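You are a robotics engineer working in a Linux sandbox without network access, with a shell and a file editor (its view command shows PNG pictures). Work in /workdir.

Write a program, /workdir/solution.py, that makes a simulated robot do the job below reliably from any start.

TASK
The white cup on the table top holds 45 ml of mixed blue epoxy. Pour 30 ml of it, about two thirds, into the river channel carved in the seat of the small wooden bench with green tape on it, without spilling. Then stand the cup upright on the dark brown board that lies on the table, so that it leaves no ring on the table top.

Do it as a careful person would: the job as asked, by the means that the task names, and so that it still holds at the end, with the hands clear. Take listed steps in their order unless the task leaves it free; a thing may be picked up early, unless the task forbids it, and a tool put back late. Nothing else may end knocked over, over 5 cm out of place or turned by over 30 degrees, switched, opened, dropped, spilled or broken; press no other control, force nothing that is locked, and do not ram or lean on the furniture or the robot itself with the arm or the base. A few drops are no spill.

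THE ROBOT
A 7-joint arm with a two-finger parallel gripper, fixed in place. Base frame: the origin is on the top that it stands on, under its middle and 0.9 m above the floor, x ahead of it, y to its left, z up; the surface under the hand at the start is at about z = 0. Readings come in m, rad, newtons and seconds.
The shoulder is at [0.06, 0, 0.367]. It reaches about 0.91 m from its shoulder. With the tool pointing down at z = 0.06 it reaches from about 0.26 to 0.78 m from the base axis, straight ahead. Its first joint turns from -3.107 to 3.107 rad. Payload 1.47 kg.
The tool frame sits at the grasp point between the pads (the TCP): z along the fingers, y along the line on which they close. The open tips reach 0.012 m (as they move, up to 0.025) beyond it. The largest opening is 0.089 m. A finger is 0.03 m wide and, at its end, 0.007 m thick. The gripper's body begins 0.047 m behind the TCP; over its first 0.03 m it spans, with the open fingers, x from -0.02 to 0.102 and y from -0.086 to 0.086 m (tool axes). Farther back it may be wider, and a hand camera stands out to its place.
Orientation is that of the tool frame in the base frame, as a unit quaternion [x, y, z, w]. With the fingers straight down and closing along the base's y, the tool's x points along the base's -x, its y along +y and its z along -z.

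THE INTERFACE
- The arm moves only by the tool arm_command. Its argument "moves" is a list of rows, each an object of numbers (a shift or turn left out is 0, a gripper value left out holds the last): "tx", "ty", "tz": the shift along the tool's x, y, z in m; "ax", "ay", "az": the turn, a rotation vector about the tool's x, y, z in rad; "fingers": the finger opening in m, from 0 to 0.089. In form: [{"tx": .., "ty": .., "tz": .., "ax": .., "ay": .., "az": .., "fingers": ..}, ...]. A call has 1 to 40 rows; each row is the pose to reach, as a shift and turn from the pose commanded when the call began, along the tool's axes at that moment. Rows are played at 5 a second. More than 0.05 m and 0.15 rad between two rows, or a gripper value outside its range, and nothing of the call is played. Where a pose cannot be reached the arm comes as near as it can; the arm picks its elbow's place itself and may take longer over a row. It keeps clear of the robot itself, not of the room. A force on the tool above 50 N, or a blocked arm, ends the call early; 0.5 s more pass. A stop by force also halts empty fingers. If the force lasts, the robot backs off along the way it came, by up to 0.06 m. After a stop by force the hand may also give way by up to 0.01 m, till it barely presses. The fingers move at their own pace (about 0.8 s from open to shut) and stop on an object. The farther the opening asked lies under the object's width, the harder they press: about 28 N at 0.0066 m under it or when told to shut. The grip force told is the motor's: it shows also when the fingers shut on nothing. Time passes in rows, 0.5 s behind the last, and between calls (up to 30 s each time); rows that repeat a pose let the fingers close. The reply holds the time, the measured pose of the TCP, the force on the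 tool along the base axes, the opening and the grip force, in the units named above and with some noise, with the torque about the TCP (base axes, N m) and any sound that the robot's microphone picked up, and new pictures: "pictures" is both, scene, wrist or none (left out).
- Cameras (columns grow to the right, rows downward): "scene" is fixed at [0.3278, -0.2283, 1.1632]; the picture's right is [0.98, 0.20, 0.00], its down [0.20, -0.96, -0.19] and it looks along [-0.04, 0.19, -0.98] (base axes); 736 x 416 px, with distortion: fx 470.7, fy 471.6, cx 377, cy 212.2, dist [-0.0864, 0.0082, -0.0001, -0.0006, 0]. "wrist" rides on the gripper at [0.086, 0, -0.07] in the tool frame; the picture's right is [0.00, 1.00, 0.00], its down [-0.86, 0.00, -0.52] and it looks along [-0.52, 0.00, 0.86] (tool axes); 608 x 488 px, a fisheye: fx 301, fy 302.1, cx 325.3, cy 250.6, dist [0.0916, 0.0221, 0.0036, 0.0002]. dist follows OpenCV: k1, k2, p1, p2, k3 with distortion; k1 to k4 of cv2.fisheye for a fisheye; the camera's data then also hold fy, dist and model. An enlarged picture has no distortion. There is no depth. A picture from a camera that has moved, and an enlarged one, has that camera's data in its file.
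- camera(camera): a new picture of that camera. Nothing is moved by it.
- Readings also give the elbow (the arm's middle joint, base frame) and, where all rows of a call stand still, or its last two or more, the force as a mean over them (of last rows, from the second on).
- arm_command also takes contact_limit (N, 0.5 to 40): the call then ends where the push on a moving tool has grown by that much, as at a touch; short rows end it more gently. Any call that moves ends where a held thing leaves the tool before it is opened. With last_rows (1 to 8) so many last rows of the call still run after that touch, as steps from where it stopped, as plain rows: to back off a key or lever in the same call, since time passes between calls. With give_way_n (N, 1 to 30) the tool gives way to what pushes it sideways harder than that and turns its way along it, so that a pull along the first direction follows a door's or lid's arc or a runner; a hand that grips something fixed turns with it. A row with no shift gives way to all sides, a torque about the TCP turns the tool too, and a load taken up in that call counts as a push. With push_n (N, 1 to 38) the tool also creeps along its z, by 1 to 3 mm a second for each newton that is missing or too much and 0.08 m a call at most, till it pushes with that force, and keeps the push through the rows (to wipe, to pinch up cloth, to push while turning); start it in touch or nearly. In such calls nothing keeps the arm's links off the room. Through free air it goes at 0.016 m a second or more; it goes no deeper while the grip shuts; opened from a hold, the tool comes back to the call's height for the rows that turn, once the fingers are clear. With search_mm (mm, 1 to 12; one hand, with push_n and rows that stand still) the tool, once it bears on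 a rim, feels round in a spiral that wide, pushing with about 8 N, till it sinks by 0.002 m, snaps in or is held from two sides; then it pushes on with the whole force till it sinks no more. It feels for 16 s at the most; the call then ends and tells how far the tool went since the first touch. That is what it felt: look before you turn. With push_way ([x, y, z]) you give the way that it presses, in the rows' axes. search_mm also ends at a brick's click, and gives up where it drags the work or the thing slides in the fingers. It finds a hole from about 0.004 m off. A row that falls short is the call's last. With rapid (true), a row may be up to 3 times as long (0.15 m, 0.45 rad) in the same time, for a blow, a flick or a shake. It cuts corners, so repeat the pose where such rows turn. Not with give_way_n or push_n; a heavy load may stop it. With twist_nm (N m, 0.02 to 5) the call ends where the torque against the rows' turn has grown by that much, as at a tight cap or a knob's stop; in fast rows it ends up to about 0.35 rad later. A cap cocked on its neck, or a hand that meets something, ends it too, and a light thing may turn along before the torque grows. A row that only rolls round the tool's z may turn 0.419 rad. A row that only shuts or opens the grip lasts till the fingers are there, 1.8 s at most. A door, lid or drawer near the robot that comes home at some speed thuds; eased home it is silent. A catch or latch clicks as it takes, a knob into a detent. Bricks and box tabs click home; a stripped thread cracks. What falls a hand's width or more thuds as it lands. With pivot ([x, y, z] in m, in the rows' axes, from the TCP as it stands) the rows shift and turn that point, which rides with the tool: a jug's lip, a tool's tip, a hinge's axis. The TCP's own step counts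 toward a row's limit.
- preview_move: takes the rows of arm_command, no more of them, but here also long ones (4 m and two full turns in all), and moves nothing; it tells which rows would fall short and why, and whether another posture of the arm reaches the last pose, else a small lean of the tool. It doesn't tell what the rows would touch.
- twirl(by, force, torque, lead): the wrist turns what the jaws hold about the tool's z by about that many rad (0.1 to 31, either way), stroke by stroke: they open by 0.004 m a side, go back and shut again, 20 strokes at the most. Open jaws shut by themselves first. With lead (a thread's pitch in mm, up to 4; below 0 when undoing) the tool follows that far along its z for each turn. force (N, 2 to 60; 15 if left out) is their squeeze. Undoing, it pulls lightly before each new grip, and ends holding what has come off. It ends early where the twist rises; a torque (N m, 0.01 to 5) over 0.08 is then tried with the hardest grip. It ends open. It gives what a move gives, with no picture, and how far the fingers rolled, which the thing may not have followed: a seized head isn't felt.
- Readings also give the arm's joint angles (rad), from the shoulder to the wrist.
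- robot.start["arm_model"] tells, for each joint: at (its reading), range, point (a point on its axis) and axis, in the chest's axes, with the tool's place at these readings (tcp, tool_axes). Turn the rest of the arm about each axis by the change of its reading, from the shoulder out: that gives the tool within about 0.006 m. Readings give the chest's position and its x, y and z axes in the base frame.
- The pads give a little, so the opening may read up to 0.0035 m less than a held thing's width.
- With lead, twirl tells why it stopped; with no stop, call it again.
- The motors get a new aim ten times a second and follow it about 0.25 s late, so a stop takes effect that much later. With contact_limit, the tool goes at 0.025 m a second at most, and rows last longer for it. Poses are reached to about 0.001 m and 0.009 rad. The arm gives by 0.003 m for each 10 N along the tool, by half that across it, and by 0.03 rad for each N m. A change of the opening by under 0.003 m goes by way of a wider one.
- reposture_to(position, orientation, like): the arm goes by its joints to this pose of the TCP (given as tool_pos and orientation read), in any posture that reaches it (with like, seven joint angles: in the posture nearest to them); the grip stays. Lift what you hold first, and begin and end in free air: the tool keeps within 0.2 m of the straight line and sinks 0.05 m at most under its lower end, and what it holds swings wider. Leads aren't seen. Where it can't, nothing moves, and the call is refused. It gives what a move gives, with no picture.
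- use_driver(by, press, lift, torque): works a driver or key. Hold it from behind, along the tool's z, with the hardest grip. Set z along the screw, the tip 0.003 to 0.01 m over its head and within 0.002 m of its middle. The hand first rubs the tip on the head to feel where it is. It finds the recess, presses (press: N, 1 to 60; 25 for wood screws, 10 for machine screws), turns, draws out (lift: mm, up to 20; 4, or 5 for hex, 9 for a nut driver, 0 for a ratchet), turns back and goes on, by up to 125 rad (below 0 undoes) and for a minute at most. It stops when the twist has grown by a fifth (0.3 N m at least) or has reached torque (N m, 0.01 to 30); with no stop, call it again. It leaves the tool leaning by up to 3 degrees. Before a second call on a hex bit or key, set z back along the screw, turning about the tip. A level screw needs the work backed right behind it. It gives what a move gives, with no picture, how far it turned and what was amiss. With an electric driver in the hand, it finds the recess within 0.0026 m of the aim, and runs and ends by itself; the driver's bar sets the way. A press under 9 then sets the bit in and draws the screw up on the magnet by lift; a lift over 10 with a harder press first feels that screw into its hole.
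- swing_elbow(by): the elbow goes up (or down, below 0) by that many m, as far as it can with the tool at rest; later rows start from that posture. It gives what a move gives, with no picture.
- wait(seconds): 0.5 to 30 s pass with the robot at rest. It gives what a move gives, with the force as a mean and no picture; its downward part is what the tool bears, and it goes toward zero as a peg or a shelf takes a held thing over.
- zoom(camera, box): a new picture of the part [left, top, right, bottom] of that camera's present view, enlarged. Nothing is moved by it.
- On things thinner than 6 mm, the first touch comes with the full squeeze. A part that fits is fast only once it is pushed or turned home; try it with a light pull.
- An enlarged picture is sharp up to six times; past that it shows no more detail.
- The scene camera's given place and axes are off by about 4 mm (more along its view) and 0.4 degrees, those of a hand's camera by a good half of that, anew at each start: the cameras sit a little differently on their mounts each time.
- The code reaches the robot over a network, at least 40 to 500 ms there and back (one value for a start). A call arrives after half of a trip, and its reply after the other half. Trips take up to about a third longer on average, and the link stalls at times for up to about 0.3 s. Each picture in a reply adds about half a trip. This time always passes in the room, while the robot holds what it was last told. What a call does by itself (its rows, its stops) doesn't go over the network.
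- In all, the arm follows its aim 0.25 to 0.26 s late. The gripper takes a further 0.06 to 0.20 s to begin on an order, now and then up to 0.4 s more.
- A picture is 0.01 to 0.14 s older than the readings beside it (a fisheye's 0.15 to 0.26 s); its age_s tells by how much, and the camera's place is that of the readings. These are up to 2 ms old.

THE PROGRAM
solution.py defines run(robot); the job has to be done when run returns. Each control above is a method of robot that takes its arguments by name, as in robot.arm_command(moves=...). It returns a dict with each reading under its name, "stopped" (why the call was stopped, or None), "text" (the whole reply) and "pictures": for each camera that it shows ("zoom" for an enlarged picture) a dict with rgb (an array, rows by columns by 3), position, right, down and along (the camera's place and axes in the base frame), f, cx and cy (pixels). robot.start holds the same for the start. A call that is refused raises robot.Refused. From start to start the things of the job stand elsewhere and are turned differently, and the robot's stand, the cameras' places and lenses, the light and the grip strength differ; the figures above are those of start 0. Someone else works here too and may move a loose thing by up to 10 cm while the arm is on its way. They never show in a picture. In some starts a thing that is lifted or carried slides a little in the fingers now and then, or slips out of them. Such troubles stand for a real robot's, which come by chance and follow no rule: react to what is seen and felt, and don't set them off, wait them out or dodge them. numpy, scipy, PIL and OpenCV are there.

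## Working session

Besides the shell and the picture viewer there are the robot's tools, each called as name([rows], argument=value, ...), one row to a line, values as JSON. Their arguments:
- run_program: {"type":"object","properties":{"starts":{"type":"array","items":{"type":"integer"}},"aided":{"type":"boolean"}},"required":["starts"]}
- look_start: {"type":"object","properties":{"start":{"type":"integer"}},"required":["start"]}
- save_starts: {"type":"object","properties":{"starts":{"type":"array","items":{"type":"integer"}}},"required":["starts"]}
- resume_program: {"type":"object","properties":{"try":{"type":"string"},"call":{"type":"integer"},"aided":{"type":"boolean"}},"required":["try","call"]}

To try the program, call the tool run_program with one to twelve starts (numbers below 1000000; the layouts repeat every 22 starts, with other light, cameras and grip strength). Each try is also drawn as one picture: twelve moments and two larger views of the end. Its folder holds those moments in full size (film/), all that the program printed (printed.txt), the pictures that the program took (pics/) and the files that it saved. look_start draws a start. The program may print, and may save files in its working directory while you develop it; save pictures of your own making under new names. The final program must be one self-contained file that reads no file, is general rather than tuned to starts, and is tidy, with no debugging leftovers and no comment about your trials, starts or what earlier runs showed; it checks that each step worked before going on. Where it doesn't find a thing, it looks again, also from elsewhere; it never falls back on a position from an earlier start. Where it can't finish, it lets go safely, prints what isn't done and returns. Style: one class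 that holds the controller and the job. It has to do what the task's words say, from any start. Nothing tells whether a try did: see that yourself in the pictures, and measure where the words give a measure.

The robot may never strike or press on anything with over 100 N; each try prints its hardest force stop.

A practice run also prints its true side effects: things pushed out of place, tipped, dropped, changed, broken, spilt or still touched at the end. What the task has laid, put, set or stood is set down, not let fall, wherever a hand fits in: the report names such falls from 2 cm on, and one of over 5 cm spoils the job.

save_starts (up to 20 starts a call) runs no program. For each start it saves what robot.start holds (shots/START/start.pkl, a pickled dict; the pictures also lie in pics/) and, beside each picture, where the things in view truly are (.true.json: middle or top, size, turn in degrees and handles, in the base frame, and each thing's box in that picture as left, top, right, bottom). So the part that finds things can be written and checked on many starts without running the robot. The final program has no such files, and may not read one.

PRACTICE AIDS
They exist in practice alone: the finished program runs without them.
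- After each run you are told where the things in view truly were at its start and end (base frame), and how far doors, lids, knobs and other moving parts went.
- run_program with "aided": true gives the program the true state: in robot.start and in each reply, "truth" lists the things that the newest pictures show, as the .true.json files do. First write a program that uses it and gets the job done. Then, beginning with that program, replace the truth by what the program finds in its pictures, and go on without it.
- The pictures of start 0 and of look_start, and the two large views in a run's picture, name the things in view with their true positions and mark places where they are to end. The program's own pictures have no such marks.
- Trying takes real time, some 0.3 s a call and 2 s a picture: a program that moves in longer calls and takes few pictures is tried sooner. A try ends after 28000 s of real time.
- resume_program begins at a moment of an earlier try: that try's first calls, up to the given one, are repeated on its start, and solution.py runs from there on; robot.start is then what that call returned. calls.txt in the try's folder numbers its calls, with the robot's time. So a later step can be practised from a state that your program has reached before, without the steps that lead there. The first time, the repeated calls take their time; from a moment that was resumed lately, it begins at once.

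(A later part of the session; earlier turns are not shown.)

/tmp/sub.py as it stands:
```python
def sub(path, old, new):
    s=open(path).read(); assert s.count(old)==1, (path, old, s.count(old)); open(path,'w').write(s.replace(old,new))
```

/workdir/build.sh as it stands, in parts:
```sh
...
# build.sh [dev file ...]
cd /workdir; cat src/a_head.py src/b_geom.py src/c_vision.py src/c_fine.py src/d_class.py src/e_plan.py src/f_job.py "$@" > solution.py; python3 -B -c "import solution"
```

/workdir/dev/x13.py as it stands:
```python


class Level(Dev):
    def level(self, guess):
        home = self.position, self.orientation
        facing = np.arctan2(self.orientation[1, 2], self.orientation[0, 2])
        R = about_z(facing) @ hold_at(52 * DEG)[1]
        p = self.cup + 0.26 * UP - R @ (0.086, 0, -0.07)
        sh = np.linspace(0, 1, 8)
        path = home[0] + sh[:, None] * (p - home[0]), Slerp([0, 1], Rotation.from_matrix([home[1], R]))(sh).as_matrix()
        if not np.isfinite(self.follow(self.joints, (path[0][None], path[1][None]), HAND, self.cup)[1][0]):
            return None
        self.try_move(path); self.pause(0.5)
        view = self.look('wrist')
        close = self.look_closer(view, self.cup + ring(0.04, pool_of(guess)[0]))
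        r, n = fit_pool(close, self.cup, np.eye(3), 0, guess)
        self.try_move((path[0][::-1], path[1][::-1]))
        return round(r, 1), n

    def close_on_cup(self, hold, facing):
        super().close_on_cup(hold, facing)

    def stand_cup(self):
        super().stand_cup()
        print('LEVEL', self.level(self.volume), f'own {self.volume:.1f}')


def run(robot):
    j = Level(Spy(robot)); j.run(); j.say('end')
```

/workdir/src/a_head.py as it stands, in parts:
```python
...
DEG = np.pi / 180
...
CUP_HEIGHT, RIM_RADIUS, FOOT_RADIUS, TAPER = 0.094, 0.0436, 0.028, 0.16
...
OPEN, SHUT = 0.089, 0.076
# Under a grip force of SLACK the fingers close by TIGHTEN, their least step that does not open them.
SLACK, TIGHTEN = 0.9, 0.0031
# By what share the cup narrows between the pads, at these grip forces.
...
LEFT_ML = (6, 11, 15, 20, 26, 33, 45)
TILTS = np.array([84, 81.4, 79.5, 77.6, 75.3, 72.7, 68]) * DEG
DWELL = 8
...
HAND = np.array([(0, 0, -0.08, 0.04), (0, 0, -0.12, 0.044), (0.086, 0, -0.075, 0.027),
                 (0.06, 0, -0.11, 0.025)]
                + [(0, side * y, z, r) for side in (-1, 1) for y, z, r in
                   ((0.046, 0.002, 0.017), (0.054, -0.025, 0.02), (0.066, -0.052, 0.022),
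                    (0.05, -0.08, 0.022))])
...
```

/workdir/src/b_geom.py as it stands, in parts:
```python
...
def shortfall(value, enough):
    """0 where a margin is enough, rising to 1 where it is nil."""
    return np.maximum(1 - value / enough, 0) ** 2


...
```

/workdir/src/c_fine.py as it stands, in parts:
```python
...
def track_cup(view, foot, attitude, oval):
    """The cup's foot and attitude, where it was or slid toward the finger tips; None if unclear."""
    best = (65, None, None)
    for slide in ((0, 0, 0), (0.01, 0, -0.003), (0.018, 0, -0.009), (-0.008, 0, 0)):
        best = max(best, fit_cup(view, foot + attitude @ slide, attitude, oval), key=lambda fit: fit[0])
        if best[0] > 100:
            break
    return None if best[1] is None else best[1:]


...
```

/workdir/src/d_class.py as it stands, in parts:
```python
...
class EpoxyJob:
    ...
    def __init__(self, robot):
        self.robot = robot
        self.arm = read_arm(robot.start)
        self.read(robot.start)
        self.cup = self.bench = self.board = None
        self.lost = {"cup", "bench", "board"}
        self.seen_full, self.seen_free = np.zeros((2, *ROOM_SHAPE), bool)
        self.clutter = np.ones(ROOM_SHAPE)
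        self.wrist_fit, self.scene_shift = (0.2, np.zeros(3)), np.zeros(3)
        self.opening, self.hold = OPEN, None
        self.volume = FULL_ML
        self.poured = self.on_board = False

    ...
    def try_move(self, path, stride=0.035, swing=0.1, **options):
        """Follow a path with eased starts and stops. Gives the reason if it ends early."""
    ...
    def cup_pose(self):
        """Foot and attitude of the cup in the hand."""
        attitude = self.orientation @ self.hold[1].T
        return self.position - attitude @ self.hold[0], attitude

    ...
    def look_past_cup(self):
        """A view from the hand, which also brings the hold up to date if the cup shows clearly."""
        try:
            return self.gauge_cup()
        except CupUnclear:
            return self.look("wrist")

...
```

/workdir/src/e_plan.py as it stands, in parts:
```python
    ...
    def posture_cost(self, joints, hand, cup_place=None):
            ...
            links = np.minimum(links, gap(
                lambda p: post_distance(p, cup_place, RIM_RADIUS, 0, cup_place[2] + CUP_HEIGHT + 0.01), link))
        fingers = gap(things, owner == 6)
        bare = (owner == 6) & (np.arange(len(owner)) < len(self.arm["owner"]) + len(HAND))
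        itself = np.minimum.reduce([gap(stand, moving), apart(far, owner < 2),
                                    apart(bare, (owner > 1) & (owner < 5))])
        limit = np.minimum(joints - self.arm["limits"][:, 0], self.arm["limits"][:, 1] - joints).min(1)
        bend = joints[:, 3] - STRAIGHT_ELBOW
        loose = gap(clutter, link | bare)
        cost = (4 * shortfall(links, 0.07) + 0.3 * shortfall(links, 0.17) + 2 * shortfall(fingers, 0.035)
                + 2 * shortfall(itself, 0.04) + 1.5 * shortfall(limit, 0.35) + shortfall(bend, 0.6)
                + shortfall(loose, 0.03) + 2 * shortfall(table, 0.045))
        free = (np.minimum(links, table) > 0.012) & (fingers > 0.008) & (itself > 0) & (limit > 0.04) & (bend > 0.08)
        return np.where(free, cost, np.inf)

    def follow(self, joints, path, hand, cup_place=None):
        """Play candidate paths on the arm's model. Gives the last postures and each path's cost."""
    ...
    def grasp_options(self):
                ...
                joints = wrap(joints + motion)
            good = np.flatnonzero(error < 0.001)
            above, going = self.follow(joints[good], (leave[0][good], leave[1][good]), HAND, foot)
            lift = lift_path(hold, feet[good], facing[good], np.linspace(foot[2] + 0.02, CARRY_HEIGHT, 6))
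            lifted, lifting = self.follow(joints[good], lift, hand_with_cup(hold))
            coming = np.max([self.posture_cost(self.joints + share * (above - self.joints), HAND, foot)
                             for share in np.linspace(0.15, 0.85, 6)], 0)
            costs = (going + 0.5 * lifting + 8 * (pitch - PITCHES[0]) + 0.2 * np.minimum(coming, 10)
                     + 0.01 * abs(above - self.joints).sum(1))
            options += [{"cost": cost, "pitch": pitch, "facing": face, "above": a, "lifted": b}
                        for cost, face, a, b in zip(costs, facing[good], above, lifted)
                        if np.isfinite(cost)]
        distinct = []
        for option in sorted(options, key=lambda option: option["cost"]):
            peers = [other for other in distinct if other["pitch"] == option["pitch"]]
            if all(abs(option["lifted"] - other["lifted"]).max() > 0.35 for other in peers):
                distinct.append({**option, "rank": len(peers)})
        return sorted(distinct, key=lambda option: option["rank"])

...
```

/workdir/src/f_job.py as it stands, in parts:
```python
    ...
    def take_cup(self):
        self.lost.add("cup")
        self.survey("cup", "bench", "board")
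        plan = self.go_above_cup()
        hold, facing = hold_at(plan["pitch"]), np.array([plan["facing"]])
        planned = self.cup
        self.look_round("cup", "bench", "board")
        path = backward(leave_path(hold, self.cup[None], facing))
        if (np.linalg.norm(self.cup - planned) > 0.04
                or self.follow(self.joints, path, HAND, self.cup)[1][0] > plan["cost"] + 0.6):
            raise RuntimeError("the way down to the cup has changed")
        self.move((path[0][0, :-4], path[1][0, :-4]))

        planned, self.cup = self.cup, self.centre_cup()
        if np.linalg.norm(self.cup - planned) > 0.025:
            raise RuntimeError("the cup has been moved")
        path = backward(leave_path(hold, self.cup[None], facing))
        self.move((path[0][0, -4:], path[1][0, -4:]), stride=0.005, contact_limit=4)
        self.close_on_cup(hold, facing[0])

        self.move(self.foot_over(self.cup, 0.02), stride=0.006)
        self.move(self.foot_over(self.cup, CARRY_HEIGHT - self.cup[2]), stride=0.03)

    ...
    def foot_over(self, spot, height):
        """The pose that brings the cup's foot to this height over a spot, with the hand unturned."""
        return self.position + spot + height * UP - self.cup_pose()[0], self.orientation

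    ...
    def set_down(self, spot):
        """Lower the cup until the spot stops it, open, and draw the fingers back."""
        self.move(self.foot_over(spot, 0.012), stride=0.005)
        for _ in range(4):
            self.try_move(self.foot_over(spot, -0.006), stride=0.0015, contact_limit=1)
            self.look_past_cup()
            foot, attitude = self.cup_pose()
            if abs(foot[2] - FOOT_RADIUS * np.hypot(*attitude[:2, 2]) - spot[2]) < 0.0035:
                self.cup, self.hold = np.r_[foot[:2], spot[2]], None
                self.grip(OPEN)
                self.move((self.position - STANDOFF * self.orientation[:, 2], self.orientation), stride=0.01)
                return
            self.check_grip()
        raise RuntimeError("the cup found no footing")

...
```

View /workdir/out/a.png

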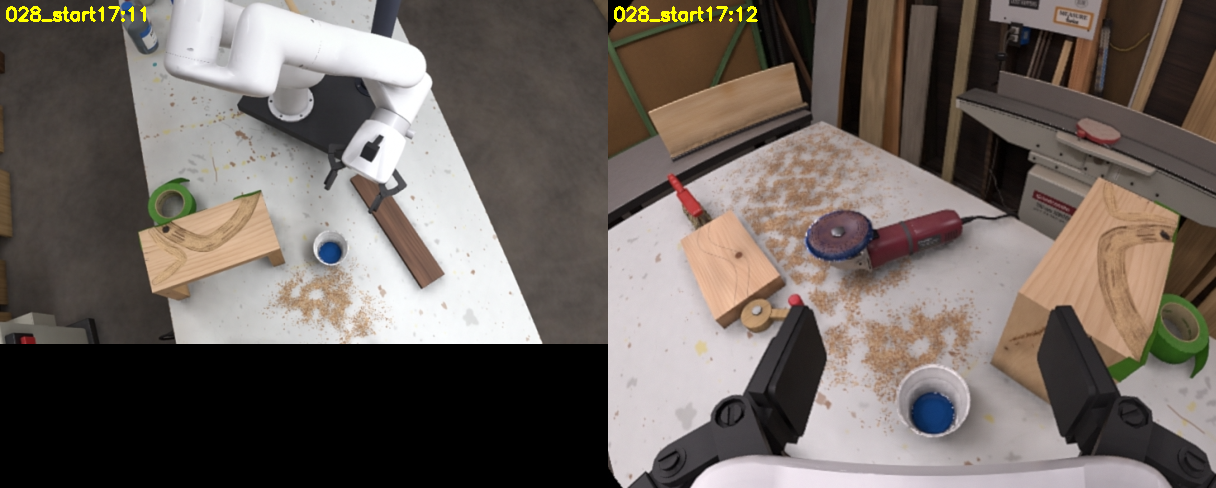

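```bash
cd /workdir && for s in 6 8 10 12 16 20; do echo "== $s"; grep -E "gauge|grip" runs/028_start$s/say.txt | awk 'NR==3||NR==4||NR==7||NR==9||NR>=11' | cut -c1-150; done; python3 - <<'EOF'
import sys; sys.path.insert(0,'/tmp')
from sub import sub
sub('src/e_plan.py',"""        loose = gap(clutter, link | bare)
""","""        loose = gap(clutter, link | bare)
        leeway = np.minimum.reduce([(np.minimum(links, table) - 0.012) / 0.01, (fingers - 0.008) / 0.005,
                                    itself / 0.008, (limit - 0.04) / 0.12, (bend - 0.08) / 0.08])
""")
sub('src/e_plan.py',"+ 2 * shortfall(table, 0.045))","+ 2 * shortfall(table, 0.045) + 2 * shortfall(leeway, 1))")
sub('src/e_plan.py',"""        free = (np.minimum(links, table) > 0.012) & (fingers > 0.008) & (itself > 0) & (limit > 0.04) & (bend > 0.08)
        return np.where(free, cost, np.inf)""","""        return np.where(leeway > 0, cost, np.inf)""")
sub('src/e_plan.py',"""                     + 0.01 * abs(above - self.joints).sum(1))
""","""                     + 0.01 * abs(above - self.joints).sum(1)
                     + 3 * sum(abs(above - posture).max(1) < 0.4 for posture in self.rejected))
""")
sub('src/d_class.py',"""        self.opening, self.hold = OPEN, None
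""","""        self.opening, self.hold = OPEN, None
        self.rejected = []
""")
sub('src/f_job.py',"""        if (np.linalg.norm(self.cup - planned) > 0.04
                or self.follow(self.joints, path, HAND, self.cup)[1][0] > plan["cost"] + 0.6):
            raise RuntimeError("the way down to the cup has changed")
""","""        if np.linalg.norm(self.cup - planned) > 0.04:
            raise RuntimeError("the cup is not where it was")
        if self.follow(self.joints, path, HAND, self.cup)[1][0] > plan["cost"] + 0.8:
            self.rejected.append(plan["above"])
            raise RuntimeError("the way down to the cup is too tight")
""")
sub('src/f_job.py',"""            self.try_move(self.foot_over(spot, -0.006), stride=0.0015, contact_limit=1)
            self.look_past_cup()
            foot, attitude = self.cup_pose()
            if abs(foot[2] - FOOT_RADIUS * np.hypot(*attitude[:2, 2]) - spot[2]) < 0.0035:
""","""            self.try_move(self.foot_over(spot, -0.006), stride=0.0015, contact_limit=1)
            before = self.hold
            self.look_past_cup()
            foot, attitude = self.cup_pose()
            gap = foot[2] - FOOT_RADIUS * np.hypot(*attitude[:2, 2]) - spot[2]
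            if gap < 0.0035 and (gap > -0.0035 or self.hold is before):
""")
sub('src/c_fine.py',"((0, 0, 0), (0.01, 0, -0.003), (0.018, 0, -0.009), (-0.008, 0, 0)):","((0, 0, 0), (0.01, 0, -0.003), (0.018, 0, -0.009), (-0.008, 0, 0), (0, 0, -0.015),\n                  (0, 0, -0.03)):")
sub('src/a_head.py',"TILTS = np.array([84, 81.4, 79.5, 77.6, 75.3, 72.7, 68]) * DEG","TILTS = np.array([84.4, 81.9, 80, 78.1, 75.7, 73, 68]) * DEG")
sub('src/a_head.py',"SLACK, TIGHTEN = 0.9, 0.0031","SLACK, TIGHTEN = 0.6, 0.0031")
EOF
./build.sh dev/h1.py dev/x13.py
```

```text
== 6
[ 15   44.9] gauge hold [-9.7  0.1 58.8] up [ 0.961 -0.002 -0.275] | gap 0.0767 f 1.9 | held [-0.2 -0.8 -0.3] tilt 0.1/0 bench -2.8 3.7 0.3 board 1.5 
[ 21   54.4] gauge hold [-10.3   0.3  58.1] up [ 0.994 -0.002 -0.113] | gap 0.0767 f 1.6 | held [ 0.3 -0.4  0.1] tilt 9.3/9 bench -1.8 3.7 0.3 board 1
[ 31   82.7] gauge hold [-10.7   0.9  58.4] up [ 0.994 -0.006 -0.111] | gap 0.0767 f 1.5 | held [-0.1 -1.5 -0.7] tilt 77.4/78 bench -1.8 3.7 0.3 board
[ 39  111.5] gauge hold [-11.4   0.2  58. ] up [ 0.994  0.    -0.113] | gap 0.0767 f 1.4 | held [ 0.6 -0.9 -0.2] tilt 0.7/1 bench -1.8 3.7 0.3 board 1
[ 50  128.7] gauge hold [-10.7   0.5  58.1] up [ 0.994  0.001 -0.112] | gap 0.0767 f 1.5 | held [-0.2 -1.  -0.6] tilt 9.3/9 bench -1.8 3.7 0.3 board 1
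[ 54  134.2] gauge hold [-9.6  1.1 57.3] up [ 0.992 -0.013 -0.124] | gap 0.0765 f 0.9 | held [-0.  -1.7 -0.6] tilt 8.7/8 bench -1.8 3.7 0.3 board 1.5 
[ 55  137.2] grip 0.0890 | gap 0.0883 f 0.1 | cup [-0.9 -3.2  0. ] bench -1.8 3.7 0.3 board 1.5 -3.1 0.8
== 8
[ 15   46.4] gauge hold [-10.6   0.1  58.7] up [ 0.968 -0.004 -0.25 ] | gap 0.0772 f 2.2 | held [-0.2  0.1 -0.2] tilt 1.6/1 bench -0.4 -0.3 -0.4 board
[ 21   54.8] gauge hold [-10.    0.2  59.1] up [ 0.966 -0.012 -0.258] | gap 0.0766 f 1.0 | held [-0.1 -0.3 -0.6] tilt 0.9/1 bench 0.7 0.1 -0.2 board -
[ 30   83.2] gauge hold [-10.4   1.2  59.8] up [ 0.963 -0.017 -0.267] | gap 0.0766 f 1.9 | held [-0.9 -0.1 -1. ] tilt 77.3/78 bench 1.2 1.1 0.1 board 
[ 38  109.7] gauge hold [-10.    0.1  59.2] up [ 0.966 -0.015 -0.258] | gap 0.0766 f 1.9 | held [ 0.4 -0.7 -0.5] tilt 0.2/0 bench 1.2 1.1 0.1 board -0
[ 49  125.7] gauge hold [-8.5  0.4 56.9] up [ 0.981 -0.003 -0.196] | gap 0.0765 f 1.7 | held [-0.8 -1.  -0.3] tilt 4.7/4 bench 1.2 1.1 0.1 board -0.3 
[ 53  131.8] gauge hold [-6.7  0.3 56.1] up [ 0.977 -0.007 -0.213] | gap 0.0765 f 1.0 | held [-0.9 -1.3 -0.2] tilt 3.8/3 bench 1.2 1.1 0.1 board 0.2 1
[ 54  134.7] grip 0.0890 | gap 0.0888 f 0.2 | cup [-1.1 -1.5  0. ] bench 1.2 1.1 0.1 board 0.2 1.5 0.0
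== 10
[ 15   50.2] gauge hold [-9.4 -1.9 58. ] up [ 0.961  0.002 -0.277] | gap 0.0769 f 1.7 | held [ 2.1  0.6 -0.4] tilt 0.2/0 bench -2.6 -3.0 0.0 board 2.7
[ 21   63.5] gauge hold [-9.9  0.3 58.2] up [ 0.961  0.001 -0.278] | gap 0.0769 f 1.4 | held [-0.1 -0.5 -0.3] tilt 0.1/0 bench -2.9 2.1 3.7 board 2.7 
[ 30   94.0] gauge hold [-10.2  -0.8  58.6] up [ 0.96   0.008 -0.281] | gap 0.0769 f 2.2 | held [ 0.8  0.6 -1.4] tilt 77.5/78 bench 1.1 1.8 1.3 board 
[ 38  120.8] gauge hold [-10.1   0.1  58.1] up [ 0.96   0.003 -0.281] | gap 0.0769 f 1.8 | held [ 0.2 -0.  -0.6] tilt 0.7/1 bench 1.1 1.8 1.3 board 2.
[ 50  141.8] gauge hold [-8.9 -0.7 56.2] up [ 0.972  0.003 -0.234] | gap 0.0763 f 1.1 | held [ 1.7 -0.4 -0. ] tilt 2.4/2 bench 1.1 1.8 1.3 board 2.7 0
[ 54  148.1] gauge hold [-9.  -0.5 56.7] up [ 0.968  0.002 -0.25 ] | gap 0.0763 f 0.9 | held [ 1.  -0.4  0.5] tilt 1.5/1 bench 1.1 1.8 1.3 board 2.7 0
[ 55  151.3] grip 0.0890 | gap 0.0883 f 0.0 | cup [ 1.2 -0.2  0. ] bench 1.1 1.8 1.3 board 2.7 0.1 -0.4
== 12
[ 15   45.2] gauge hold [-11.3   0.2  58.5] up [ 0.968 -0.01  -0.252] | gap 0.0769 f 1.9 | held [ 0.  -0.  -0.9] tilt 1.7/2 bench 2.1 2.7 -0.3 board 0
[ 21   56.9] gauge hold [-11.5  -1.5  58.5] up [ 0.968  0.003 -0.249] | gap 0.0769 f 2.2 | held [ 0.5  1.  -0.5] tilt 0.8/0 bench 2.6 3.7 -0.3 board 0
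[ 31   85.4] gauge hold [-11.4  -0.2  59.2] up [ 0.969 -0.009 -0.248] | gap 0.0769 f 2.0 | held [0.5 0.5 0.1] tilt 77.7/78 bench 3.1 3.2 -0.5 board 0.
[ 39  111.1] gauge hold [-11.4  -1.3  58.9] up [ 0.968  0.003 -0.25 ] | gap 0.0769 f 2.3 | held [ 0.7  1.4 -0.9] tilt 0.4/0 bench 3.1 3.2 -0.5 board 0
[ 49  129.7] gauge hold [-11.1  -0.1  59. ] up [ 0.966 -0.008 -0.257] | gap 0.0769 f 2.4 | held [ 0.4  0.4 -0.7] tilt 1.3/1 bench 3.1 3.2 -0.5 board 1
[ 52  135.9] gauge hold [-11.1  -0.1  59. ] up [ 0.963 -0.012 -0.269] | gap 0.0769 f 2.4 | held [ 0.3  0.1 -1.1] tilt 1.0/1 bench 3.1 3.2 -0.5 board 2
[ 53  138.8] grip 0.0890 | gap 0.0888 f 0.1 | cup [ 0.  -0.1  0. ] bench 3.1 3.2 -0.5 board 2.2 1.3 0.7
== 16
[ 15   52.8] gauge hold [-10.    1.4  58.5] up [ 0.962  0.001 -0.272] | gap 0.0769 f 1.5 | held [-2.1 -0.1 -1.2] tilt 0.4/0 bench -2.7 7.2 0.2 board 2
[ 21   62.0] gauge hold [-10.    1.5  58.9] up [ 0.961  0.003 -0.278] | gap 0.0769 f 1.6 | held [-1.2  0.8 -1.4] tilt 0.1/0 bench -2.7 7.2 0.2 board 2
[ 30   92.2] gauge hold [-10.5   0.3  59.3] up [ 0.959  0.004 -0.284] | gap 0.0769 f 1.5 | held [-1.9 -0.1 -0.1] tilt 77.7/78 bench 2.3 3.7 1.4 board 
[ 38  121.1] gauge hold [-10.4   1.2  59.2] up [ 0.96   0.005 -0.28 ] | gap 0.0769 f 1.5 | held [-0.5 -0.2 -1.3] tilt 0.5/0 bench 2.3 3.7 1.4 board 2.
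[ 49  140.1] gauge hold [-8.7  0.8 59.1] up [ 0.96  -0.006 -0.28 ] | gap 0.0769 f 1.6 | held [-1.5 -1.3 -1.2] tilt 0.9/1 bench 2.3 3.7 1.4 board 2.0 4
[ 53  146.7] gauge hold [-8.1 -0.  56.4] up [ 0.961  0.008 -0.275] | gap 0.0763 f 1.2 | held [-1.2 -1.2 -1.4] tilt 0.5/0 bench 2.3 3.7 1.4 board 2.0 4
[ 54  149.4] grip 0.0890 | gap 0.0885 f 0.2 | cup [-1.5 -1.4  0. ] bench 2.3 3.7 1.4 board 2.0 4.0 -0.2
== 20
[ 15   46.1] gauge hold [-11.9  -1.   58.4] up [ 0.968  0.005 -0.253] | gap 0.0767 f 2.7 | held [0.8 1.6 0.8] tilt 1.6/2 bench -2.1 1.6 1.0 board -2.0
[ 21   54.6] gauge hold [-12.   -0.8  58.6] up [ 0.967  0.017 -0.255] | gap 0.0767 f 1.9 | held [1.2 1.6 0.6] tilt 0.8/0 bench -1.9 1.3 0.8 board -2.0
[ 30   83.3] gauge hold [-11.9  -0.2  58.3] up [ 0.969  0.006 -0.248] | gap 0.0767 f 2.2 | held [0.4 0.3 0.1] tilt 77.6/77 bench 4.2 -1.2 -0.2 board -
[ 38  109.0] gauge hold [-11.9  -1.   58.2] up [ 0.969  0.018 -0.248] | gap 0.0767 f 2.1 | held [ 0.4  1.4 -0. ] tilt 0.6/0 bench 4.2 -1.2 -0.2 board 
[ 48  126.6] gauge hold [-12.1  -1.1  58.5] up [ 0.967  0.007 -0.253] | gap 0.0767 f 1.7 | held [1.4 1.  0.4] tilt 1.7/2 bench 4.2 -1.2 -0.2 board 2.6
[ 51  131.8] gauge hold [-12.1  -1.5  58.4] up [ 0.965  0.012 -0.263] | gap 0.0767 f 2.5 | held [0.4 1.4 0.3] tilt 1.1/1 bench 4.2 -1.2 -0.2 board 1.1
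[ 52  134.8] grip 0.0890 | gap 0.0885 f 0.1 | cup [-0.3  1.8  0. ] bench 4.2 -1.2 -0.2 board 1.1 -2.5 0.6
```

run_program(starts=[17,22,31,37,1,2,3,4,5,7], aided=true)

```text
start 17: the program ran to its end; ended at 157 s after 65 calls; force stops 0; side effects: none; picture: runs/033_start17/film.png
truly, at the start (base frame, m): mixing cup middle [0.368, 0.287, 0.047], turned 11.0 degrees; model bench middle [0.507, 0.042, 0.1], turned -42.0 degrees; walnut offcut middle [0.214, 0.409, 0.01], turned 149.0 degrees
truly, at the end (base frame, m): mixing cup middle [0.244, 0.462, 0.066], turned 72.0 degrees; model bench middle [0.507, 0.042, 0.1], turned -42.0 degrees; walnut offcut middle [0.214, 0.409, 0.01], turned 149.0 degrees
truly, parts that move: rasp disc turns from 0 (shut) to 360 (open) degrees: 0 at the start, 0 to 0 on the way, 0 at the end; cam clamp lever turns from 0 (shut) to 90 (open) degrees: 0 at the start, 0 to 0 on the way, 0 at the end; tape tail turns from -8 (shut) to 120 (open) degrees: 0 at the start, 0 to 0 on the way, 0 at the end
   volume law 15.0 -> 13.5 reading [(12.0, 74)]
LEVEL (np.float64(11.1), np.int64(119)) own 13.5
Poured about 32 ml into the channel.
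The cup stands on the board.

start 22: the program ran to its end; ended at 161 s after 65 calls; force stops 0; side effects: none; picture: runs/033_start22/film.png
truly, at the start (base frame, m): mixing cup middle [0.636, 0.121, 0.047], turned 14.0 degrees; model bench middle [0.336, -0.207, 0.1], turned 95.0 degrees; walnut offcut middle [0.325, 0.252, 0.01], turned 3.0 degrees
truly, at the end (base frame, m): mixing cup middle [0.328, 0.207, 0.066], turned -59.0 degrees; model bench middle [0.336, -0.207, 0.1], turned 95.0 degrees; walnut offcut middle [0.325, 0.252, 0.01], turned 3.0 degrees; long tape strip middle [0.385, -0.142, 0.178], turned 95.0 degrees
truly, parts that move: cam clamp lever turns from 0 (shut) to 90 (open) degrees: 0 at the start, 0 to 0 on the way, 0 at the end; rasp disc turns from 0 (shut) to 360 (open) degrees: 0 at the start, 0 to 0 on the way, 0 at the end
   volume law 15.0 -> 13.6 reading [(12.2, 87)]
LEVEL (np.float64(9.0), np.int64(107)) own 13.6
Poured about 31 ml into the channel.
The cup stands on the board.

start 31: the program ran to its end; ended at 147 s after 65 calls; force stops 0; side effects: none; picture: runs/033_start31/film.png
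truly, at the start (base frame, m): mixing cup middle [0.569, -0.169, 0.047], turned 108.0 degrees; model bench middle [0.764, -0.056, 0.1], turned -70.0 degrees; walnut offcut middle [0.622, -0.474, 0.01], turned 142.0 degrees; rasp disc middle [0.283, -0.057, 0.101], turned to 0.0 degrees (shut 0.0, open 360.0); short tape strip middle [0.657, 0.028, 0.183], turned -70.0 degrees; angle grinder middle [0.328, 0.055, 0.043], turned 68.0 degrees; grinder switch middle [0.285, 0.042, 0.037], slid to 0.0 (shut 0.0, open 0.012); long tape strip middle [0.733, -0.136, 0.178], turned -70.0 degrees
truly, at the end (base frame, m): mixing cup middle [0.618, -0.474, 0.066], turned 23.0 degrees; model bench middle [0.764, -0.056, 0.1], turned -70.0 degrees; walnut offcut middle [0.622, -0.474, 0.01], turned 142.0 degrees; long tape strip middle [0.733, -0.136, 0.178], turned -70.0 degrees
truly, parts that move: rasp disc turns from 0 (shut) to 360 (open) degrees: 0 at the start, 0 to 0 on the way, 0 at the end; grinder switch slides from 0 (shut) to 12 (open) mm: 0 at the start, 0 to 0 on the way, 0 at the end; cam clamp lever turns from 0 (shut) to 90 (open) degrees: 0 at the start, 0 to 0 on the way, 0 at the end; clamp drawer slides from 0 (shut) to 380 (open) mm: 0 at the start, 0 to 0 on the way, 0 at the end
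   volume law 15.0 -> 13.6 reading [(12.1, 88)]
LEVEL (np.float64(15.3), np.int64(120)) own 13.6
Poured about 31 ml into the channel.
The cup stands on the board.

start 37: the program ran to its end; ended at 193 s after 73 calls; force stops 0; side effects: none; picture: runs/033_start37/film.png
truly, at the start (base frame, m): mixing cup middle [0.473, -0.227, 0.047], turned 47.0 degrees; model bench middle [0.879, -0.205, 0.1], turned -108.0 degrees; walnut offcut middle [0.659, -0.563, 0.01], turned 116.0 degrees
truly, at the end (base frame, m): mixing cup middle [0.473, -0.226, 0.047], turned 3.0 degrees; model bench middle [0.879, -0.205, 0.1], turned -108.0 degrees; walnut offcut middle [0.659, -0.563, 0.01], turned 116.0 degrees; rasp disc middle [0.333, -0.107, 0.101], turned to 0.0 degrees (shut 0.0, open 360.0); cam clamp lever middle [0.322, -0.276, 0.016], turned to 0.0 degrees (shut 0.0, open 90.0); angle grinder middle [0.378, 0.005, 0.043], turned 68.0 degrees; long tape strip middle [0.792, -0.244, 0.178], turned -108.0 degrees; grinder switch middle [0.335, -0.008, 0.037], slid to 0.0 (shut 0.0, open 0.012)
truly, parts that move: rasp disc turns from 0 (shut) to 360 (open) degrees: 0 at the start, 0 to 0 on the way, 0 at the end; cam clamp lever turns from 0 (shut) to 90 (open) degrees: 0 at the start, 0 to 0 on the way, 0 at the end; grinder switch slides from 0 (shut) to 12 (open) mm: 0 at the start, 0 to 0 on the way, 0 at the end; clamp drawer slides from 0 (shut) to 380 (open) mm: 0 at the start, 0 to 0 on the way, 0 at the end; tape tail turns from -8 (shut) to 120 (open) degrees: 0 at the start, 0 to 0 on the way, 0 at the end
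   volume law 15.0 -> 15.0 reading [(15.6, 40)]
Trouble: the board is out of reach.
   at ['attempt:1467', 'finish:1499', 'stand_cup:1662', 'stand_cup:1410']
Trouble: the board is out of reach.
   at ['attempt:1467', 'finish:1499', 'stand_cup:1662', 'stand_cup:1410']
Trouble: the board is out of reach.
   at ['attempt:1467', 'finish:1499', 'stand_cup:1662', 'stand_cup:1410']
Trouble: the board is out of reach.
   at ['attempt:1467', 'finish:1499', 'stand_cup:1662', 'stand_cup:1410']
Trouble: the board is out of reach.
   at ['attempt:1467', 'stand_cup:1662', 'stand_cup:1410']
   !! tighten 66 (0.0764, 0.3) 0.0729 0.0744 3.0
Poured about 30 ml into the channel.
Not done: the cup is not on the board.

start 1: the program ran to its end; ended at 144 s after 64 calls; force stops 0; side effects: none; picture: runs/033_start1/film.png
truly, at the start (base frame, m): mixing cup middle [0.355, 0.043, 0.047], turned 173.0 degrees; model bench middle [0.414, -0.194, 0.1], turned -140.0 degrees; walnut offcut middle [0.558, 0.223, 0.01], turned -174.0 degrees
truly, at the end (base frame, m): mixing cup middle [0.557, 0.263, 0.066], turned -105.0 degrees; model bench middle [0.414, -0.194, 0.1], turned -140.0 degrees; walnut offcut middle [0.558, 0.223, 0.01], turned -174.0 degrees; short tape strip middle [0.46, -0.066, 0.183], turned -140.0 degrees
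truly, parts that move: cam clamp lever turns from 0 (shut) to 90 (open) degrees: 0 at the start, 0 to 0 on the way, 0 at the end; rasp disc turns from 0 (shut) to 360 (open) degrees: 0 at the start, 0 to 0 on the way, 0 at the end
   volume law 15.0 -> 13.3 reading [(11.6, 90)]
LEVEL (np.float64(10.7), np.int64(119)) own 13.3
Poured about 32 ml into the channel.
The cup stands on the board.

start 2: the program ran to its end; ended at 144 s after 65 calls; force stops 0; side effects: none; picture: runs/033_start2/film.png
truly, at the start (base frame, m): mixing cup middle [0.536, -0.302, 0.047], turned 157.0 degrees; model bench middle [0.721, 0.171, 0.1], turned -109.0 degrees; walnut offcut middle [0.801, -0.317, 0.01], turned -41.0 degrees; rasp disc middle [0.233, -0.057, 0.101], turned to 0.0 degrees (shut 0.0, open 360.0)
truly, at the end (base frame, m): mixing cup middle [0.798, -0.319, 0.066], turned 130.0 degrees; model bench middle [0.721, 0.171, 0.1], turned -109.0 degrees; walnut offcut middle [0.801, -0.317, 0.01], turned -41.0 degrees
truly, parts that move: rasp disc turns from 0 (shut) to 360 (open) degrees: 0 at the start, 0 to 0 on the way, 0 at the end; cam clamp lever turns from 0 (shut) to 90 (open) degrees: 0 at the start, 0 to 0 on the way, 0 at the end; tape tail turns from -8 (shut) to 120 (open) degrees: 0 at the start, 0 to 0 on the way, 0 at the end
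   volume law 15.0 -> 15.4 reading [(15.9, 80)]
LEVEL (np.float64(17.0), np.int64(118)) own 15.4
Poured about 30 ml into the channel.
The cup stands on the board.

start 3: the program ran to its end; ended at 166 s after 64 calls; force stops 0; side effects: none; picture: runs/033_start3/film.png
truly, at the start (base frame, m): mixing cup middle [0.284, 0.103, 0.047], turned 27.0 degrees; model bench middle [0.49, -0.147, 0.1], turned 83.0 degrees; walnut offcut middle [0.592, 0.207, 0.01], turned -50.0 degrees; long tape strip middle [0.561, -0.095, 0.178], turned 83.0 degrees; short tape strip middle [0.541, -0.268, 0.183], turned 83.0 degrees
truly, at the end (base frame, m): mixing cup middle [0.591, 0.206, 0.066], turned 93.0 degrees; model bench middle [0.49, -0.147, 0.1], turned 83.0 degrees; walnut offcut middle [0.592, 0.207, 0.01], turned -50.0 degrees; long tape strip middle [0.561, -0.095, 0.178], turned 83.0 degrees
truly, parts that move: rasp disc turns from 0 (shut) to 360 (open) degrees: 0 at the start, 0 to 0 on the way, 0 at the end; grinder switch slides from 0 (shut) to 12 (open) mm: 0 at the start, 0 to 0 on the way, 0 at the end; cam clamp lever turns from 0 (shut) to 90 (open) degrees: 0 at the start, 0 to 0 on the way, 0 at the end
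   volume law 15.0 -> 15.3 reading [(15.6, 68)]
   !! slide 51 146.5 0.0769 0.0763 1.2
LEVEL (np.float64(16.2), np.int64(120)) own 15.3
Poured about 30 ml into the channel.
The cup stands on the board.

start 4: the program ran to its end; ended at 152 s after 65 calls; force stops 0; side effects: none; picture: runs/033_start4/film.png
truly, at the start (base frame, m): mixing cup middle [0.672, 0.007, 0.047], turned 29.0 degrees; model bench middle [0.953, 0.009, 0.1], turned 7.0 degrees; walnut offcut middle [0.916, -0.271, 0.01], turned -93.0 degrees
truly, at the end (base frame, m): mixing cup middle [0.837, -0.267, 0.066], turned -16.0 degrees; model bench middle [0.953, 0.009, 0.1], turned 7.0 degrees; walnut offcut middle [0.916, -0.271, 0.01], turned -93.0 degrees; short tape strip middle [0.849, -0.073, 0.183], turned 7.0 degrees; long tape strip middle [1.021, -0.038, 0.178], turned 7.0 degrees
truly, parts that move: rasp disc turns from 0 (shut) to 360 (open) degrees: 0 at the start, 0 to 0 on the way, 0 at the end; tape tail turns from -8 (shut) to 120 (open) degrees: 0 at the start, 0 to 0 on the way, 0 at the end
   volume law 15.0 -> 14.8 reading [(14.6, 85)]
LEVEL (np.float64(15.9), np.int64(114)) own 14.8
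Poured about 30 ml into the channel.
The cup stands on the board.

start 5: the program ran to its end; ended at 162 s after 65 calls; force stops 0; side effects: none; picture: runs/033_start5/film.png
truly, at the start (base frame, m): mixing cup middle [0.596, -0.327, 0.047], turned -164.0 degrees; model bench middle [0.696, 0.106, 0.1], turned 91.0 degrees; walnut offcut middle [0.804, -0.279, 0.01], turned 19.0 degrees; rasp disc middle [0.233, -0.057, 0.101], turned to 0.0 degrees (shut 0.0, open 360.0)
truly, at the end (base frame, m): mixing cup middle [0.804, -0.28, 0.066], turned -177.0 degrees; model bench middle [0.696, 0.106, 0.1], turned 91.0 degrees; walnut offcut middle [0.804, -0.279, 0.01], turned 19.0 degrees; short tape strip middle [0.762, -0.007, 0.183], turned 91.0 degrees
truly, parts that move: rasp disc turns from 0 (shut) to 360 (open) degrees: 0 at the start, 0 to 0 on the way, 0 at the end; cam clamp lever turns from 0 (shut) to 90 (open) degrees: 0 at the start, 0 to 0 on the way, 0 at the end
   volume law 15.0 -> 15.4 reading [(15.8, 85)]
LEVEL (np.float64(15.5), np.int64(118)) own 15.4
Poured about 30 ml into the channel.
The cup stands on the board.

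start 7: the program ran to its end; ended at 176 s after 64 calls; force stops 0; side effects: none; picture: runs/033_start7/film.png
truly, at the start (base frame, m): mixing cup middle [0.305, 0.255, 0.047], turned -136.0 degrees; model bench middle [0.456, 0.117, 0.1], turned -149.0 degrees; walnut offcut middle [0.269, 0.591, 0.01], turned -176.0 degrees; long tape strip middle [0.365, 0.145, 0.178], turned -149.0 degrees
truly, at the end (base frame, m): mixing cup middle [0.272, 0.569, 0.066], turned -77.0 degrees; model bench middle [0.456, 0.117, 0.1], turned -149.0 degrees; walnut offcut middle [0.269, 0.591, 0.01], turned -176.0 degrees
truly, parts that move: rasp disc turns from 0 (shut) to 360 (open) degrees: 0 at the start, 0 to 0 on the way, 0 at the end; cam clamp lever turns from 0 (shut) to 90 (open) degrees: 0 at the start, 0 to 0 on the way, 0 at the end; tape tail turns from -8 (shut) to 120 (open) degrees: 0 at the start, 0 to 0 on the way, 0 at the end
   volume law 15.0 -> 14.5 reading [(14.0, 82)]
LEVEL (np.float64(15.9), np.int64(120)) own 14.5
Poured about 30 ml into the channel.
The cup stands on the board.
```

```bash
cd /workdir; for r in runs/028_start{6,8,10,12,16,20} runs/033_*; do echo "== $r $(grep -h LEVEL $r/printed.txt | sed 's/np.float64//;s/np.int64//') $(grep -h 'over cost' $r/say.txt | grep -o 'share.*side [-0-9]*') $(grep -o 'pitch [0-9]*' $r/say.txt) $(grep -o 'cam [0-9.]* \[[^]]*\]' $r/say.txt | tail -1)"; grep -A3 "tilt 7[78]\.[0-9] |" $r/say.txt | grep -o "^\[[^]]*\]\|up \[[^]]*\]\|held.*tilt [0-9./]*" | tr '\n' ' '; echo; done; cut -c1-220 runs/033_start37/say.txt | head -30
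```

```text
== runs/028_start6 LEVEL ((17.8), (119)) own 15.0 share 0.62 side -90 pitch 16 cam 0.46 [ 3.1  0.8 -5.7]
[ 29   81.0] held [-0.1 -1.2 -0.5] tilt 77.6/78 [ 31   82.7] up [ 0.994 -0.006 -0.111] held [-0.1 -1.5 -0.7] tilt 77.4/78 [ 32   88.4] held [ 0.4 -1.6 -0.8] tilt 79.4/80 [ 34   97.1] up [ 0.994 -0.007 -0.107] held [ 0.5 -1.5 -0.9] tilt 79.3/80 
== runs/028_start8 LEVEL ((15.9), (97)) own 13.8 share 0.52 side -90 pitch 16 cam 0.53 [0.1 2.5 3.2]
[ 28   81.5] held [-0.9 -0.9 -1.5] tilt 77.1/78 [ 30   83.2] up [ 0.963 -0.017 -0.267] held [-0.9 -0.1 -1. ] tilt 77.3/78 [ 31   88.0] held [-0.3  0.7 -1.7] tilt 79.8/80 [ 33   96.7] up [ 0.964 -0.011 -0.264] held [-0.1  0.4 -1.6] tilt 80.1/80 
== runs/028_start10 LEVEL ((13.0), (113)) own 13.9 share 0.44 side 90 pitch 16 cam 0.47 [-0.8 -0.6  0.6]
[ 28   92.2] held [ 0.8  1.1 -1.5] tilt 77.7/78 [ 30   94.0] up [ 0.96   0.008 -0.281] held [ 0.8  0.6 -1.4] tilt 77.5/78 [ 31   98.5] held [-0.1  0.2 -1.3] tilt 79.5/80 [ 33  107.3] up [ 0.96   0.009 -0.28 ] held [ 0.1  0.2 -1.5] tilt 79.4/80 
== runs/028_start12 LEVEL ((16.3), (119)) own 15.6 share 0.14 side -90 pitch 16 cam 0.54 [-1.   1.2  3.1]
[ 29   83.6] held [0.6 0.7 0.2] tilt 77.7/78 [ 31   85.4] up [ 0.969 -0.009 -0.248] held [0.5 0.5 0.1] tilt 77.7/78 [ 32   89.7] held [0.7 0.7 0.1] tilt 79.6/80 [ 34   98.4] up [ 0.969 -0.008 -0.248] held [0.7 0.7 0.1] tilt 79.6/80 
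== runs/028_start16 LEVEL ((17.3), (120)) own 15.6 share 0.36 side 90 pitch 16 cam 0.48 [-1.2  0.4  3.4]
[ 28   90.5] held [-2.1  0.8  0.5] tilt 77.4/78 [ 30   92.2] up [ 0.959  0.004 -0.284] held [-1.9 -0.1 -0.1] tilt 77.7/78 [ 31   97.5] held [-0.9 -0.  -0.6] tilt 79.7/80 [ 33  106.2] up [ 0.959  0.006 -0.284] held [-1.5  0.3 -0.4] tilt 79.5/80 
== runs/028_start20 LEVEL ((17.8), (115)) own 16.0 share 0.36 side -90 pitch 16 cam 0.46 [0.4 1.8 3.4]
[ 28   81.6] held [ 0.4 -0.4  0.7] tilt 77.7/77 [ 30   83.3] up [ 0.969  0.006 -0.248] held [0.4 0.3 0.1] tilt 77.6/77 [ 31   87.4] held [ 1.3  0.3 -0.1] tilt 79.5/79 [ 33   96.1] up [ 0.969  0.008 -0.248] held [0.7 0.3 1.1] tilt 79.5/79 
== runs/033_start1 LEVEL ((10.7), (119)) own 13.3 share 0.44 side 90 pitch 16 cam 0.48 [-0.4 -0.2  2.9]
[ 29   78.3] held [ 0.   0.7 -0.3] tilt 78.2/79 [ 31   79.9] up [ 0.961  0.011 -0.276] held [-0.5  0.  -0.8] tilt 78.1/79 [ 32   83.7] held [-0.8  0.  -0.7] tilt 80.1/81 [ 34   92.3] up [ 0.965 -0.002 -0.262] held [-0.3  0.8 -0.1] tilt 80.8/81 
== runs/033_start17 LEVEL ((11.1), (119)) own 13.5 share 0.44 side 90 pitch 16 cam 0.46 [ 0.5 -0.1  1.2]
[ 28   83.7] held [-1.  -0.3 -1.2] tilt 77.8/78 [ 30   85.5] up [ 0.962 -0.001 -0.274] held [-0.8 -0.3 -1.1] tilt 78.0/78 [ 31   89.4] held [-0.6 -0.5 -1.1] tilt 80.5/80 [ 33   98.2] up [ 0.963 -0.001 -0.268] held [-0.3 -0.4 -1.1] tilt 80.5/80 
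== runs/033_start2 LEVEL ((17.0), (118)) own 15.4 share 0.44 side 90 pitch 16 cam 0.55 [-0.4  4.  -0.2]
[ 28   80.5] held [-0.4  1.3 -1.1] tilt 77.8/78 [ 30   82.1] up [ 0.96  -0.003 -0.281] held [-0.3  1.5 -1.2] tilt 78.1/78 [ 31   85.3] held [-0.2  1.5 -1. ] tilt 80.1/80 [ 33   93.9] up [ 0.96  -0.002 -0.281] held [-0.3  1.4 -1.6] tilt 80.1/80 
== runs/033_start22 LEVEL ((9.0), (107)) own 13.6 share 0.44 side 90 pitch 16 cam 0.49 [-2.6  3.5  3.3]
[ 28   90.0] held [1.9 1.6 0.9] tilt 77.6/78 [ 30   91.6] up [ 0.963  0.002 -0.268] held [1.3 1.3 1.1] tilt 77.6/78 [ 31   99.0] held [1.1 0.5 1.2] tilt 80.4/81 [ 33  107.6] up [ 0.963  0.002 -0.268] held [1.2 0.8 0.9] tilt 80.4/81 
== runs/033_start3 LEVEL ((16.2), (120)) own 15.3 share 0.36 side 90 pitch 16 cam 0.41 [ 0.3  0.6 -2.7]
[ 28   88.6] held [0.5 0.8 1. ] tilt 77.7/78 [ 30   90.3] up [ 0.965 -0.005 -0.263] held [0.2 0.2 1. ] tilt 77.4/78 [ 31   97.7] held [ 0.3 -0.3  0. ] tilt 80.3/80 [ 33  106.3] up [ 0.966 -0.006 -0.26 ] held [ 1.  -0.1  0.1] tilt 80.4/80 
== runs/033_start31 LEVEL ((15.3), (120)) own 13.6 share 0.14 side -90 pitch 16 cam 0.47 [0.6 2.2 2.8]
[ 29   77.3] held [ 0.2  0.2 -0.7] tilt 78.1/78 [ 31   79.0] up [ 0.96   0.    -0.281] held [-0.1  0.1 -1.2] tilt 77.8/78 [ 32   82.8] held [-0.8  0.3 -1. ] tilt 79.9/80 [ 34   91.4] up [ 0.962  0.002 -0.273] held [-0.7 -0.4 -0.9] tilt 80.0/80 
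== runs/033_start37  share 0.44 side -90 pitch 16 cam 0.46 [ 3.  -0.5 -0.4]
[ 29   87.5] held [-2.2  0.8 -1.2] tilt 78.1/78 [ 31   89.3] up [ 0.996 -0.01  -0.09 ] held [-1.8  1.  -1.2] tilt 77.7/78 [ 32   97.3] held [-1.4  0.7 -1.7] tilt 80.2/81 [ 34  106.1] up [ 0.996  0.003 -0.084] held [-3.  -0.2 -1.6] tilt 80.9/81 
== runs/033_start4 LEVEL ((15.9), (114)) own 14.8 share 0.36 side -90 pitch 16 cam 0.49 [ 2.   3.6 -1.4]
[ 28   81.5] held [ 1.  -0.6  0.3] tilt 78.3/78 [ 30   83.2] up [ 0.961 -0.002 -0.278] held [ 0.7 -0.8  0.3] tilt 78.4/78 [ 31   86.9] held [ 1.4 -0.3  0. ] tilt 80.0/80 [ 33   95.6] up [ 0.961 -0.006 -0.275] held [ 1.4 -0.3  0.1] tilt 79.8/80 
== runs/033_start5 LEVEL ((15.5), (118)) own 15.4 share 0.44 side -90 pitch 16 cam 0.50 [-3.   3.6  4.6]
[ 29   85.8] held [-1.7  0.9 -0.6] tilt 78.4/78 [ 31   87.6] up [ 0.963  0.003 -0.269] held [-1.8  0.8 -1.1] tilt 78.5/78 [ 32   91.8] held [-1.8  0.7 -1.1] tilt 79.9/80 [ 34  100.6] up [ 0.963  0.004 -0.269] held [-1.6  1.1 -0.9] tilt 80.0/80 
== runs/033_start7 LEVEL ((15.9), (120)) own 14.5 share 0.44 side 90 pitch 16 cam 0.51 [ 2.  -0.2  1. ]
[ 29   92.1] held [ 2.3 -1.2 -0.1] tilt 77.7/78 [ 31   94.0] up [ 0.964  0.006 -0.267] held [2.2 0.8 0.2] tilt 77.4/78 [ 32   98.9] held [1.9 0.  0.3] tilt 80.1/81 [ 34  107.9] up [ 0.963  0.003 -0.268] held [2.  0.4 0.1] tilt 80.2/81 
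[  2    0.0] look_round ('cup', 'bench', 'board') lost set() cam 0.45 [ 2.4 -2.2 -0.6] | gap 0.089 f 0.0 | cup [ 3.8 -3.6  0. ] bench 4.8 12.6 0.9 board -3.4 7.0 0.8
[  3   16.8] above total 2.20 cost 0.97 pitch 16 facing 76 dq [ 0.01 -0.   -0.01 -0.    0.    0.01 -0.01] | gap 0.089 f 0.1 | cup [ 3.8 -3.6  0. ] bench 4.8 12.6 0.9 board -3.4 7.0 0.8
[  5   16.8] look_round ('cup', 'bench', 'board') lost set() cam 0.46 [ 3.  -0.5 -0.4] | gap 0.089 f 0.1 | cup [-1.3  1.6 -0. ] bench 3.1 1.7 0.9 board -2.8 7.1 1.0
[  8   26.2] centre_cup | gap 0.089 f 0.0 | cup [-0.1 -0.7 -0. ] bench 3.1 1.7 0.9 board -2.8 7.1 1.0
[ 10   35.8] gauge hold [-10.4  -1.   58.9] up [ 0.961  0.005 -0.276] | gap 0.089 f 0.0 | held [-0.1  0.  -0.5] tilt 0.3/0 bench 3.1 1.7 0.9 board -2.8 7.1 1.0
[ 12   41.0] grip 0.0760 | gap 0.0767 f 1.9 | cup [-0.4 -0.  -0. ] bench 3.1 1.7 0.9 board -2.8 7.1 1.0
[ 15   46.4] gauge hold [-8.9  0.1 59.7] up [ 0.964  0.026 -0.264] | gap 0.0767 f 2.1 | held [ 0.1 -0.  -0.2] tilt 1.4/1 bench 3.1 1.7 0.9 board -2.8 7.1 1.0
[ 17   46.4] look_round ('bench',) lost set() cam 0.46 [ 3.  -0.5 -0.4] | gap 0.0767 f 2.1 | held [ 0.1 -0.  -0.2] tilt 1.4/1 bench 3.1 1.7 0.9 board -2.8 7.1 1.0
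[ 20   56.9] look_round ('bench',) lost set() cam 0.46 [ 3.  -0.5 -0.4] | gap 0.0767 f 1.8 | held [ 0.6  0.9 -1.1] tilt 0.2/6 bench 2.7 2.0 0.7 board -2.8 7.1 1.0
[ 20   56.9] over cost 0.94 share 0.44 side -90 dq [-0.01 -0.02 -0.02  0.03 -0.05  0.01  0.08] | gap 0.0767 f 1.8 | held [ 0.6  0.9 -1.1] tilt 0.2/6 bench 2.7 2.0 0.7 board -2.8 7.1 1.0
[ 21   56.9] gauge hold [-7.8  0.5 58.6] up [ 0.988  0.009 -0.155] | gap 0.0767 f 1.8 | held [-1.7 -0.1 -0.8] tilt 6.4/6 bench 2.7 2.0 0.7 board -2.8 7.1 1.0
[ 23   66.3] gauge hold [-7.7  1.  58.9] up [ 0.996 -0.001 -0.089] | gap 0.0767 f 1.3 | held [-1.6  0.3 -1.2] tilt 44.4/44 bench 2.7 2.0 0.7 board -2.8 7.1 1.0
[ 24   66.3] recheck bench scene | gap 0.0767 f 1.3 | held [-1.6  0.3 -1.2] tilt 44.4/44 bench 2.7 2.0 0.7 board -2.8 7.1 1.0
[ 27   73.0] gauge hold [-7.8  1.4 58.5] up [ 0.996 -0.003 -0.088] | gap 0.0767 f 1.0 | held [-1.6  0.2 -1.8] tilt 64.2/64 bench 2.7 2.0 0.7 board -2.8 7.1 1.0
[ 29   87.5] tilt 78.0 | gap 0.0767 f 2.2 | held [-2.2  0.8 -1.2] tilt 78.1/78 bench 2.7 2.0 0.7 board -2.8 7.1 1.0
[ 31   89.3] gauge hold [-8.1  1.2 58.8] up [ 0.996 -0.01  -0.09 ] | gap 0.0767 f 1.9 | held [-1.8  1.  -1.2] tilt 77.7/78 bench 2.7 2.0 0.7 board -2.8 7.1 1.0
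[ 32   97.3] tilt 80.0 | gap 0.0767 f 2.2 | held [-1.4  0.7 -1.7] tilt 80.2/81 bench 2.7 2.0 0.7 board -2.8 7.1 1.0
[ 34  106.1] gauge hold [-7.1  1.7 58. ] up [ 0.996  0.003 -0.084] | gap 0.0767 f 2.3 | held [-3.  -0.2 -1.6] tilt 80.9/81 bench 2.7 2.0 0.7 board -2.8 7.1 1.0
[ 39  123.1] gauge hold [-8.2  0.5 58.7] up [ 0.996 -0.005 -0.093] | gap 0.0767 f 1.6 | held [-1.6 -0.6 -0.6] tilt 0.6/1 bench 2.7 2.0 0.7 board -2.8 7.1 1.0
[ 40  123.1] VOLUME 15.0 -> 15.0 | gap 0.0767 f 1.6 | held [-1.6 -0.6 -0.6] tilt 0.6/1 bench 2.7 2.0 0.7 board -2.8 7.1 1.0
[ 42  123.1] look_round ('board',) lost set() cam 0.46 [ 3.  -0.5 -0.4] | gap 0.0767 f 1.6 | held [-1.6 -0.6 -0.6] tilt 0.6/1 bench 2.7 2.0 0.7 board -3.3 7.1 0.8
[ 44  132.3] recovered | gap 0.0767 f 1.7 | held [-1.4 -0.5 -1.2] tilt 0.2/0 bench 2.7 2.0 0.7 board -3.3 7.1 0.8
[ 46  132.3] look_round ('board',) lost set() cam 0.46 [ 3.  -0.5 -0.4] | gap 0.0767 f 1.7 | held [-1.4 -0.5 -1.2] tilt 0.2/0 bench 2.7 2.0 0.7 board -3.3 7.1 1.0
[ 48  139.1] recovered | gap 0.0767 f 2.1 | held [-1.7 -0.1 -1.2] tilt 0.1/0 bench 2.7 2.0 0.7 board -3.3 7.1 1.0
[ 50  139.1] look_round ('board',) lost set() cam 0.46 [ 3.  -0.5 -0.4] | gap 0.0767 f 2.1 | held [-1.7 -0.1 -1.2] tilt 0.1/0 bench 2.7 2.0 0.7 board -2.8 7.1 1.0
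[ 52  146.8] recovered | gap 0.0767 f 1.2 | held [-1.7 -0.  -1. ] tilt 0.1/0 bench 2.7 2.0 0.7 board -2.8 7.1 1.0
[ 54  146.8] look_round ('board',) lost set() cam 0.46 [ 3.  -0.5 -0.4] | gap 0.0767 f 1.2 | held [-1.7 -0.  -1. ] tilt 0.1/0 bench 2.7 2.0 0.7 board -2.8 7.1 1.0
[ 56  154.5] recovered | gap 0.0767 f 1.0 | held [-1.3 -0.5 -0.2] tilt 0.3/1 bench 2.7 2.0 0.7 board -2.8 7.1 1.0
[ 58  154.5] look_round ('board',) lost set() cam 0.46 [ 3.  -0.5 -0.4] | gap 0.0767 f 1.0 | held [-1.3 -0.5 -0.2] tilt 0.3/1 bench 2.7 2.0 0.7 board -3.3 7.1 0.8
[ 60  162.5] recovered | gap 0.0767 f 2.0 | held [-1.8 -0.5 -0.5] tilt 0.2/0 bench 2.7 2.0 0.7 board -3.3 7.1 0.8
```

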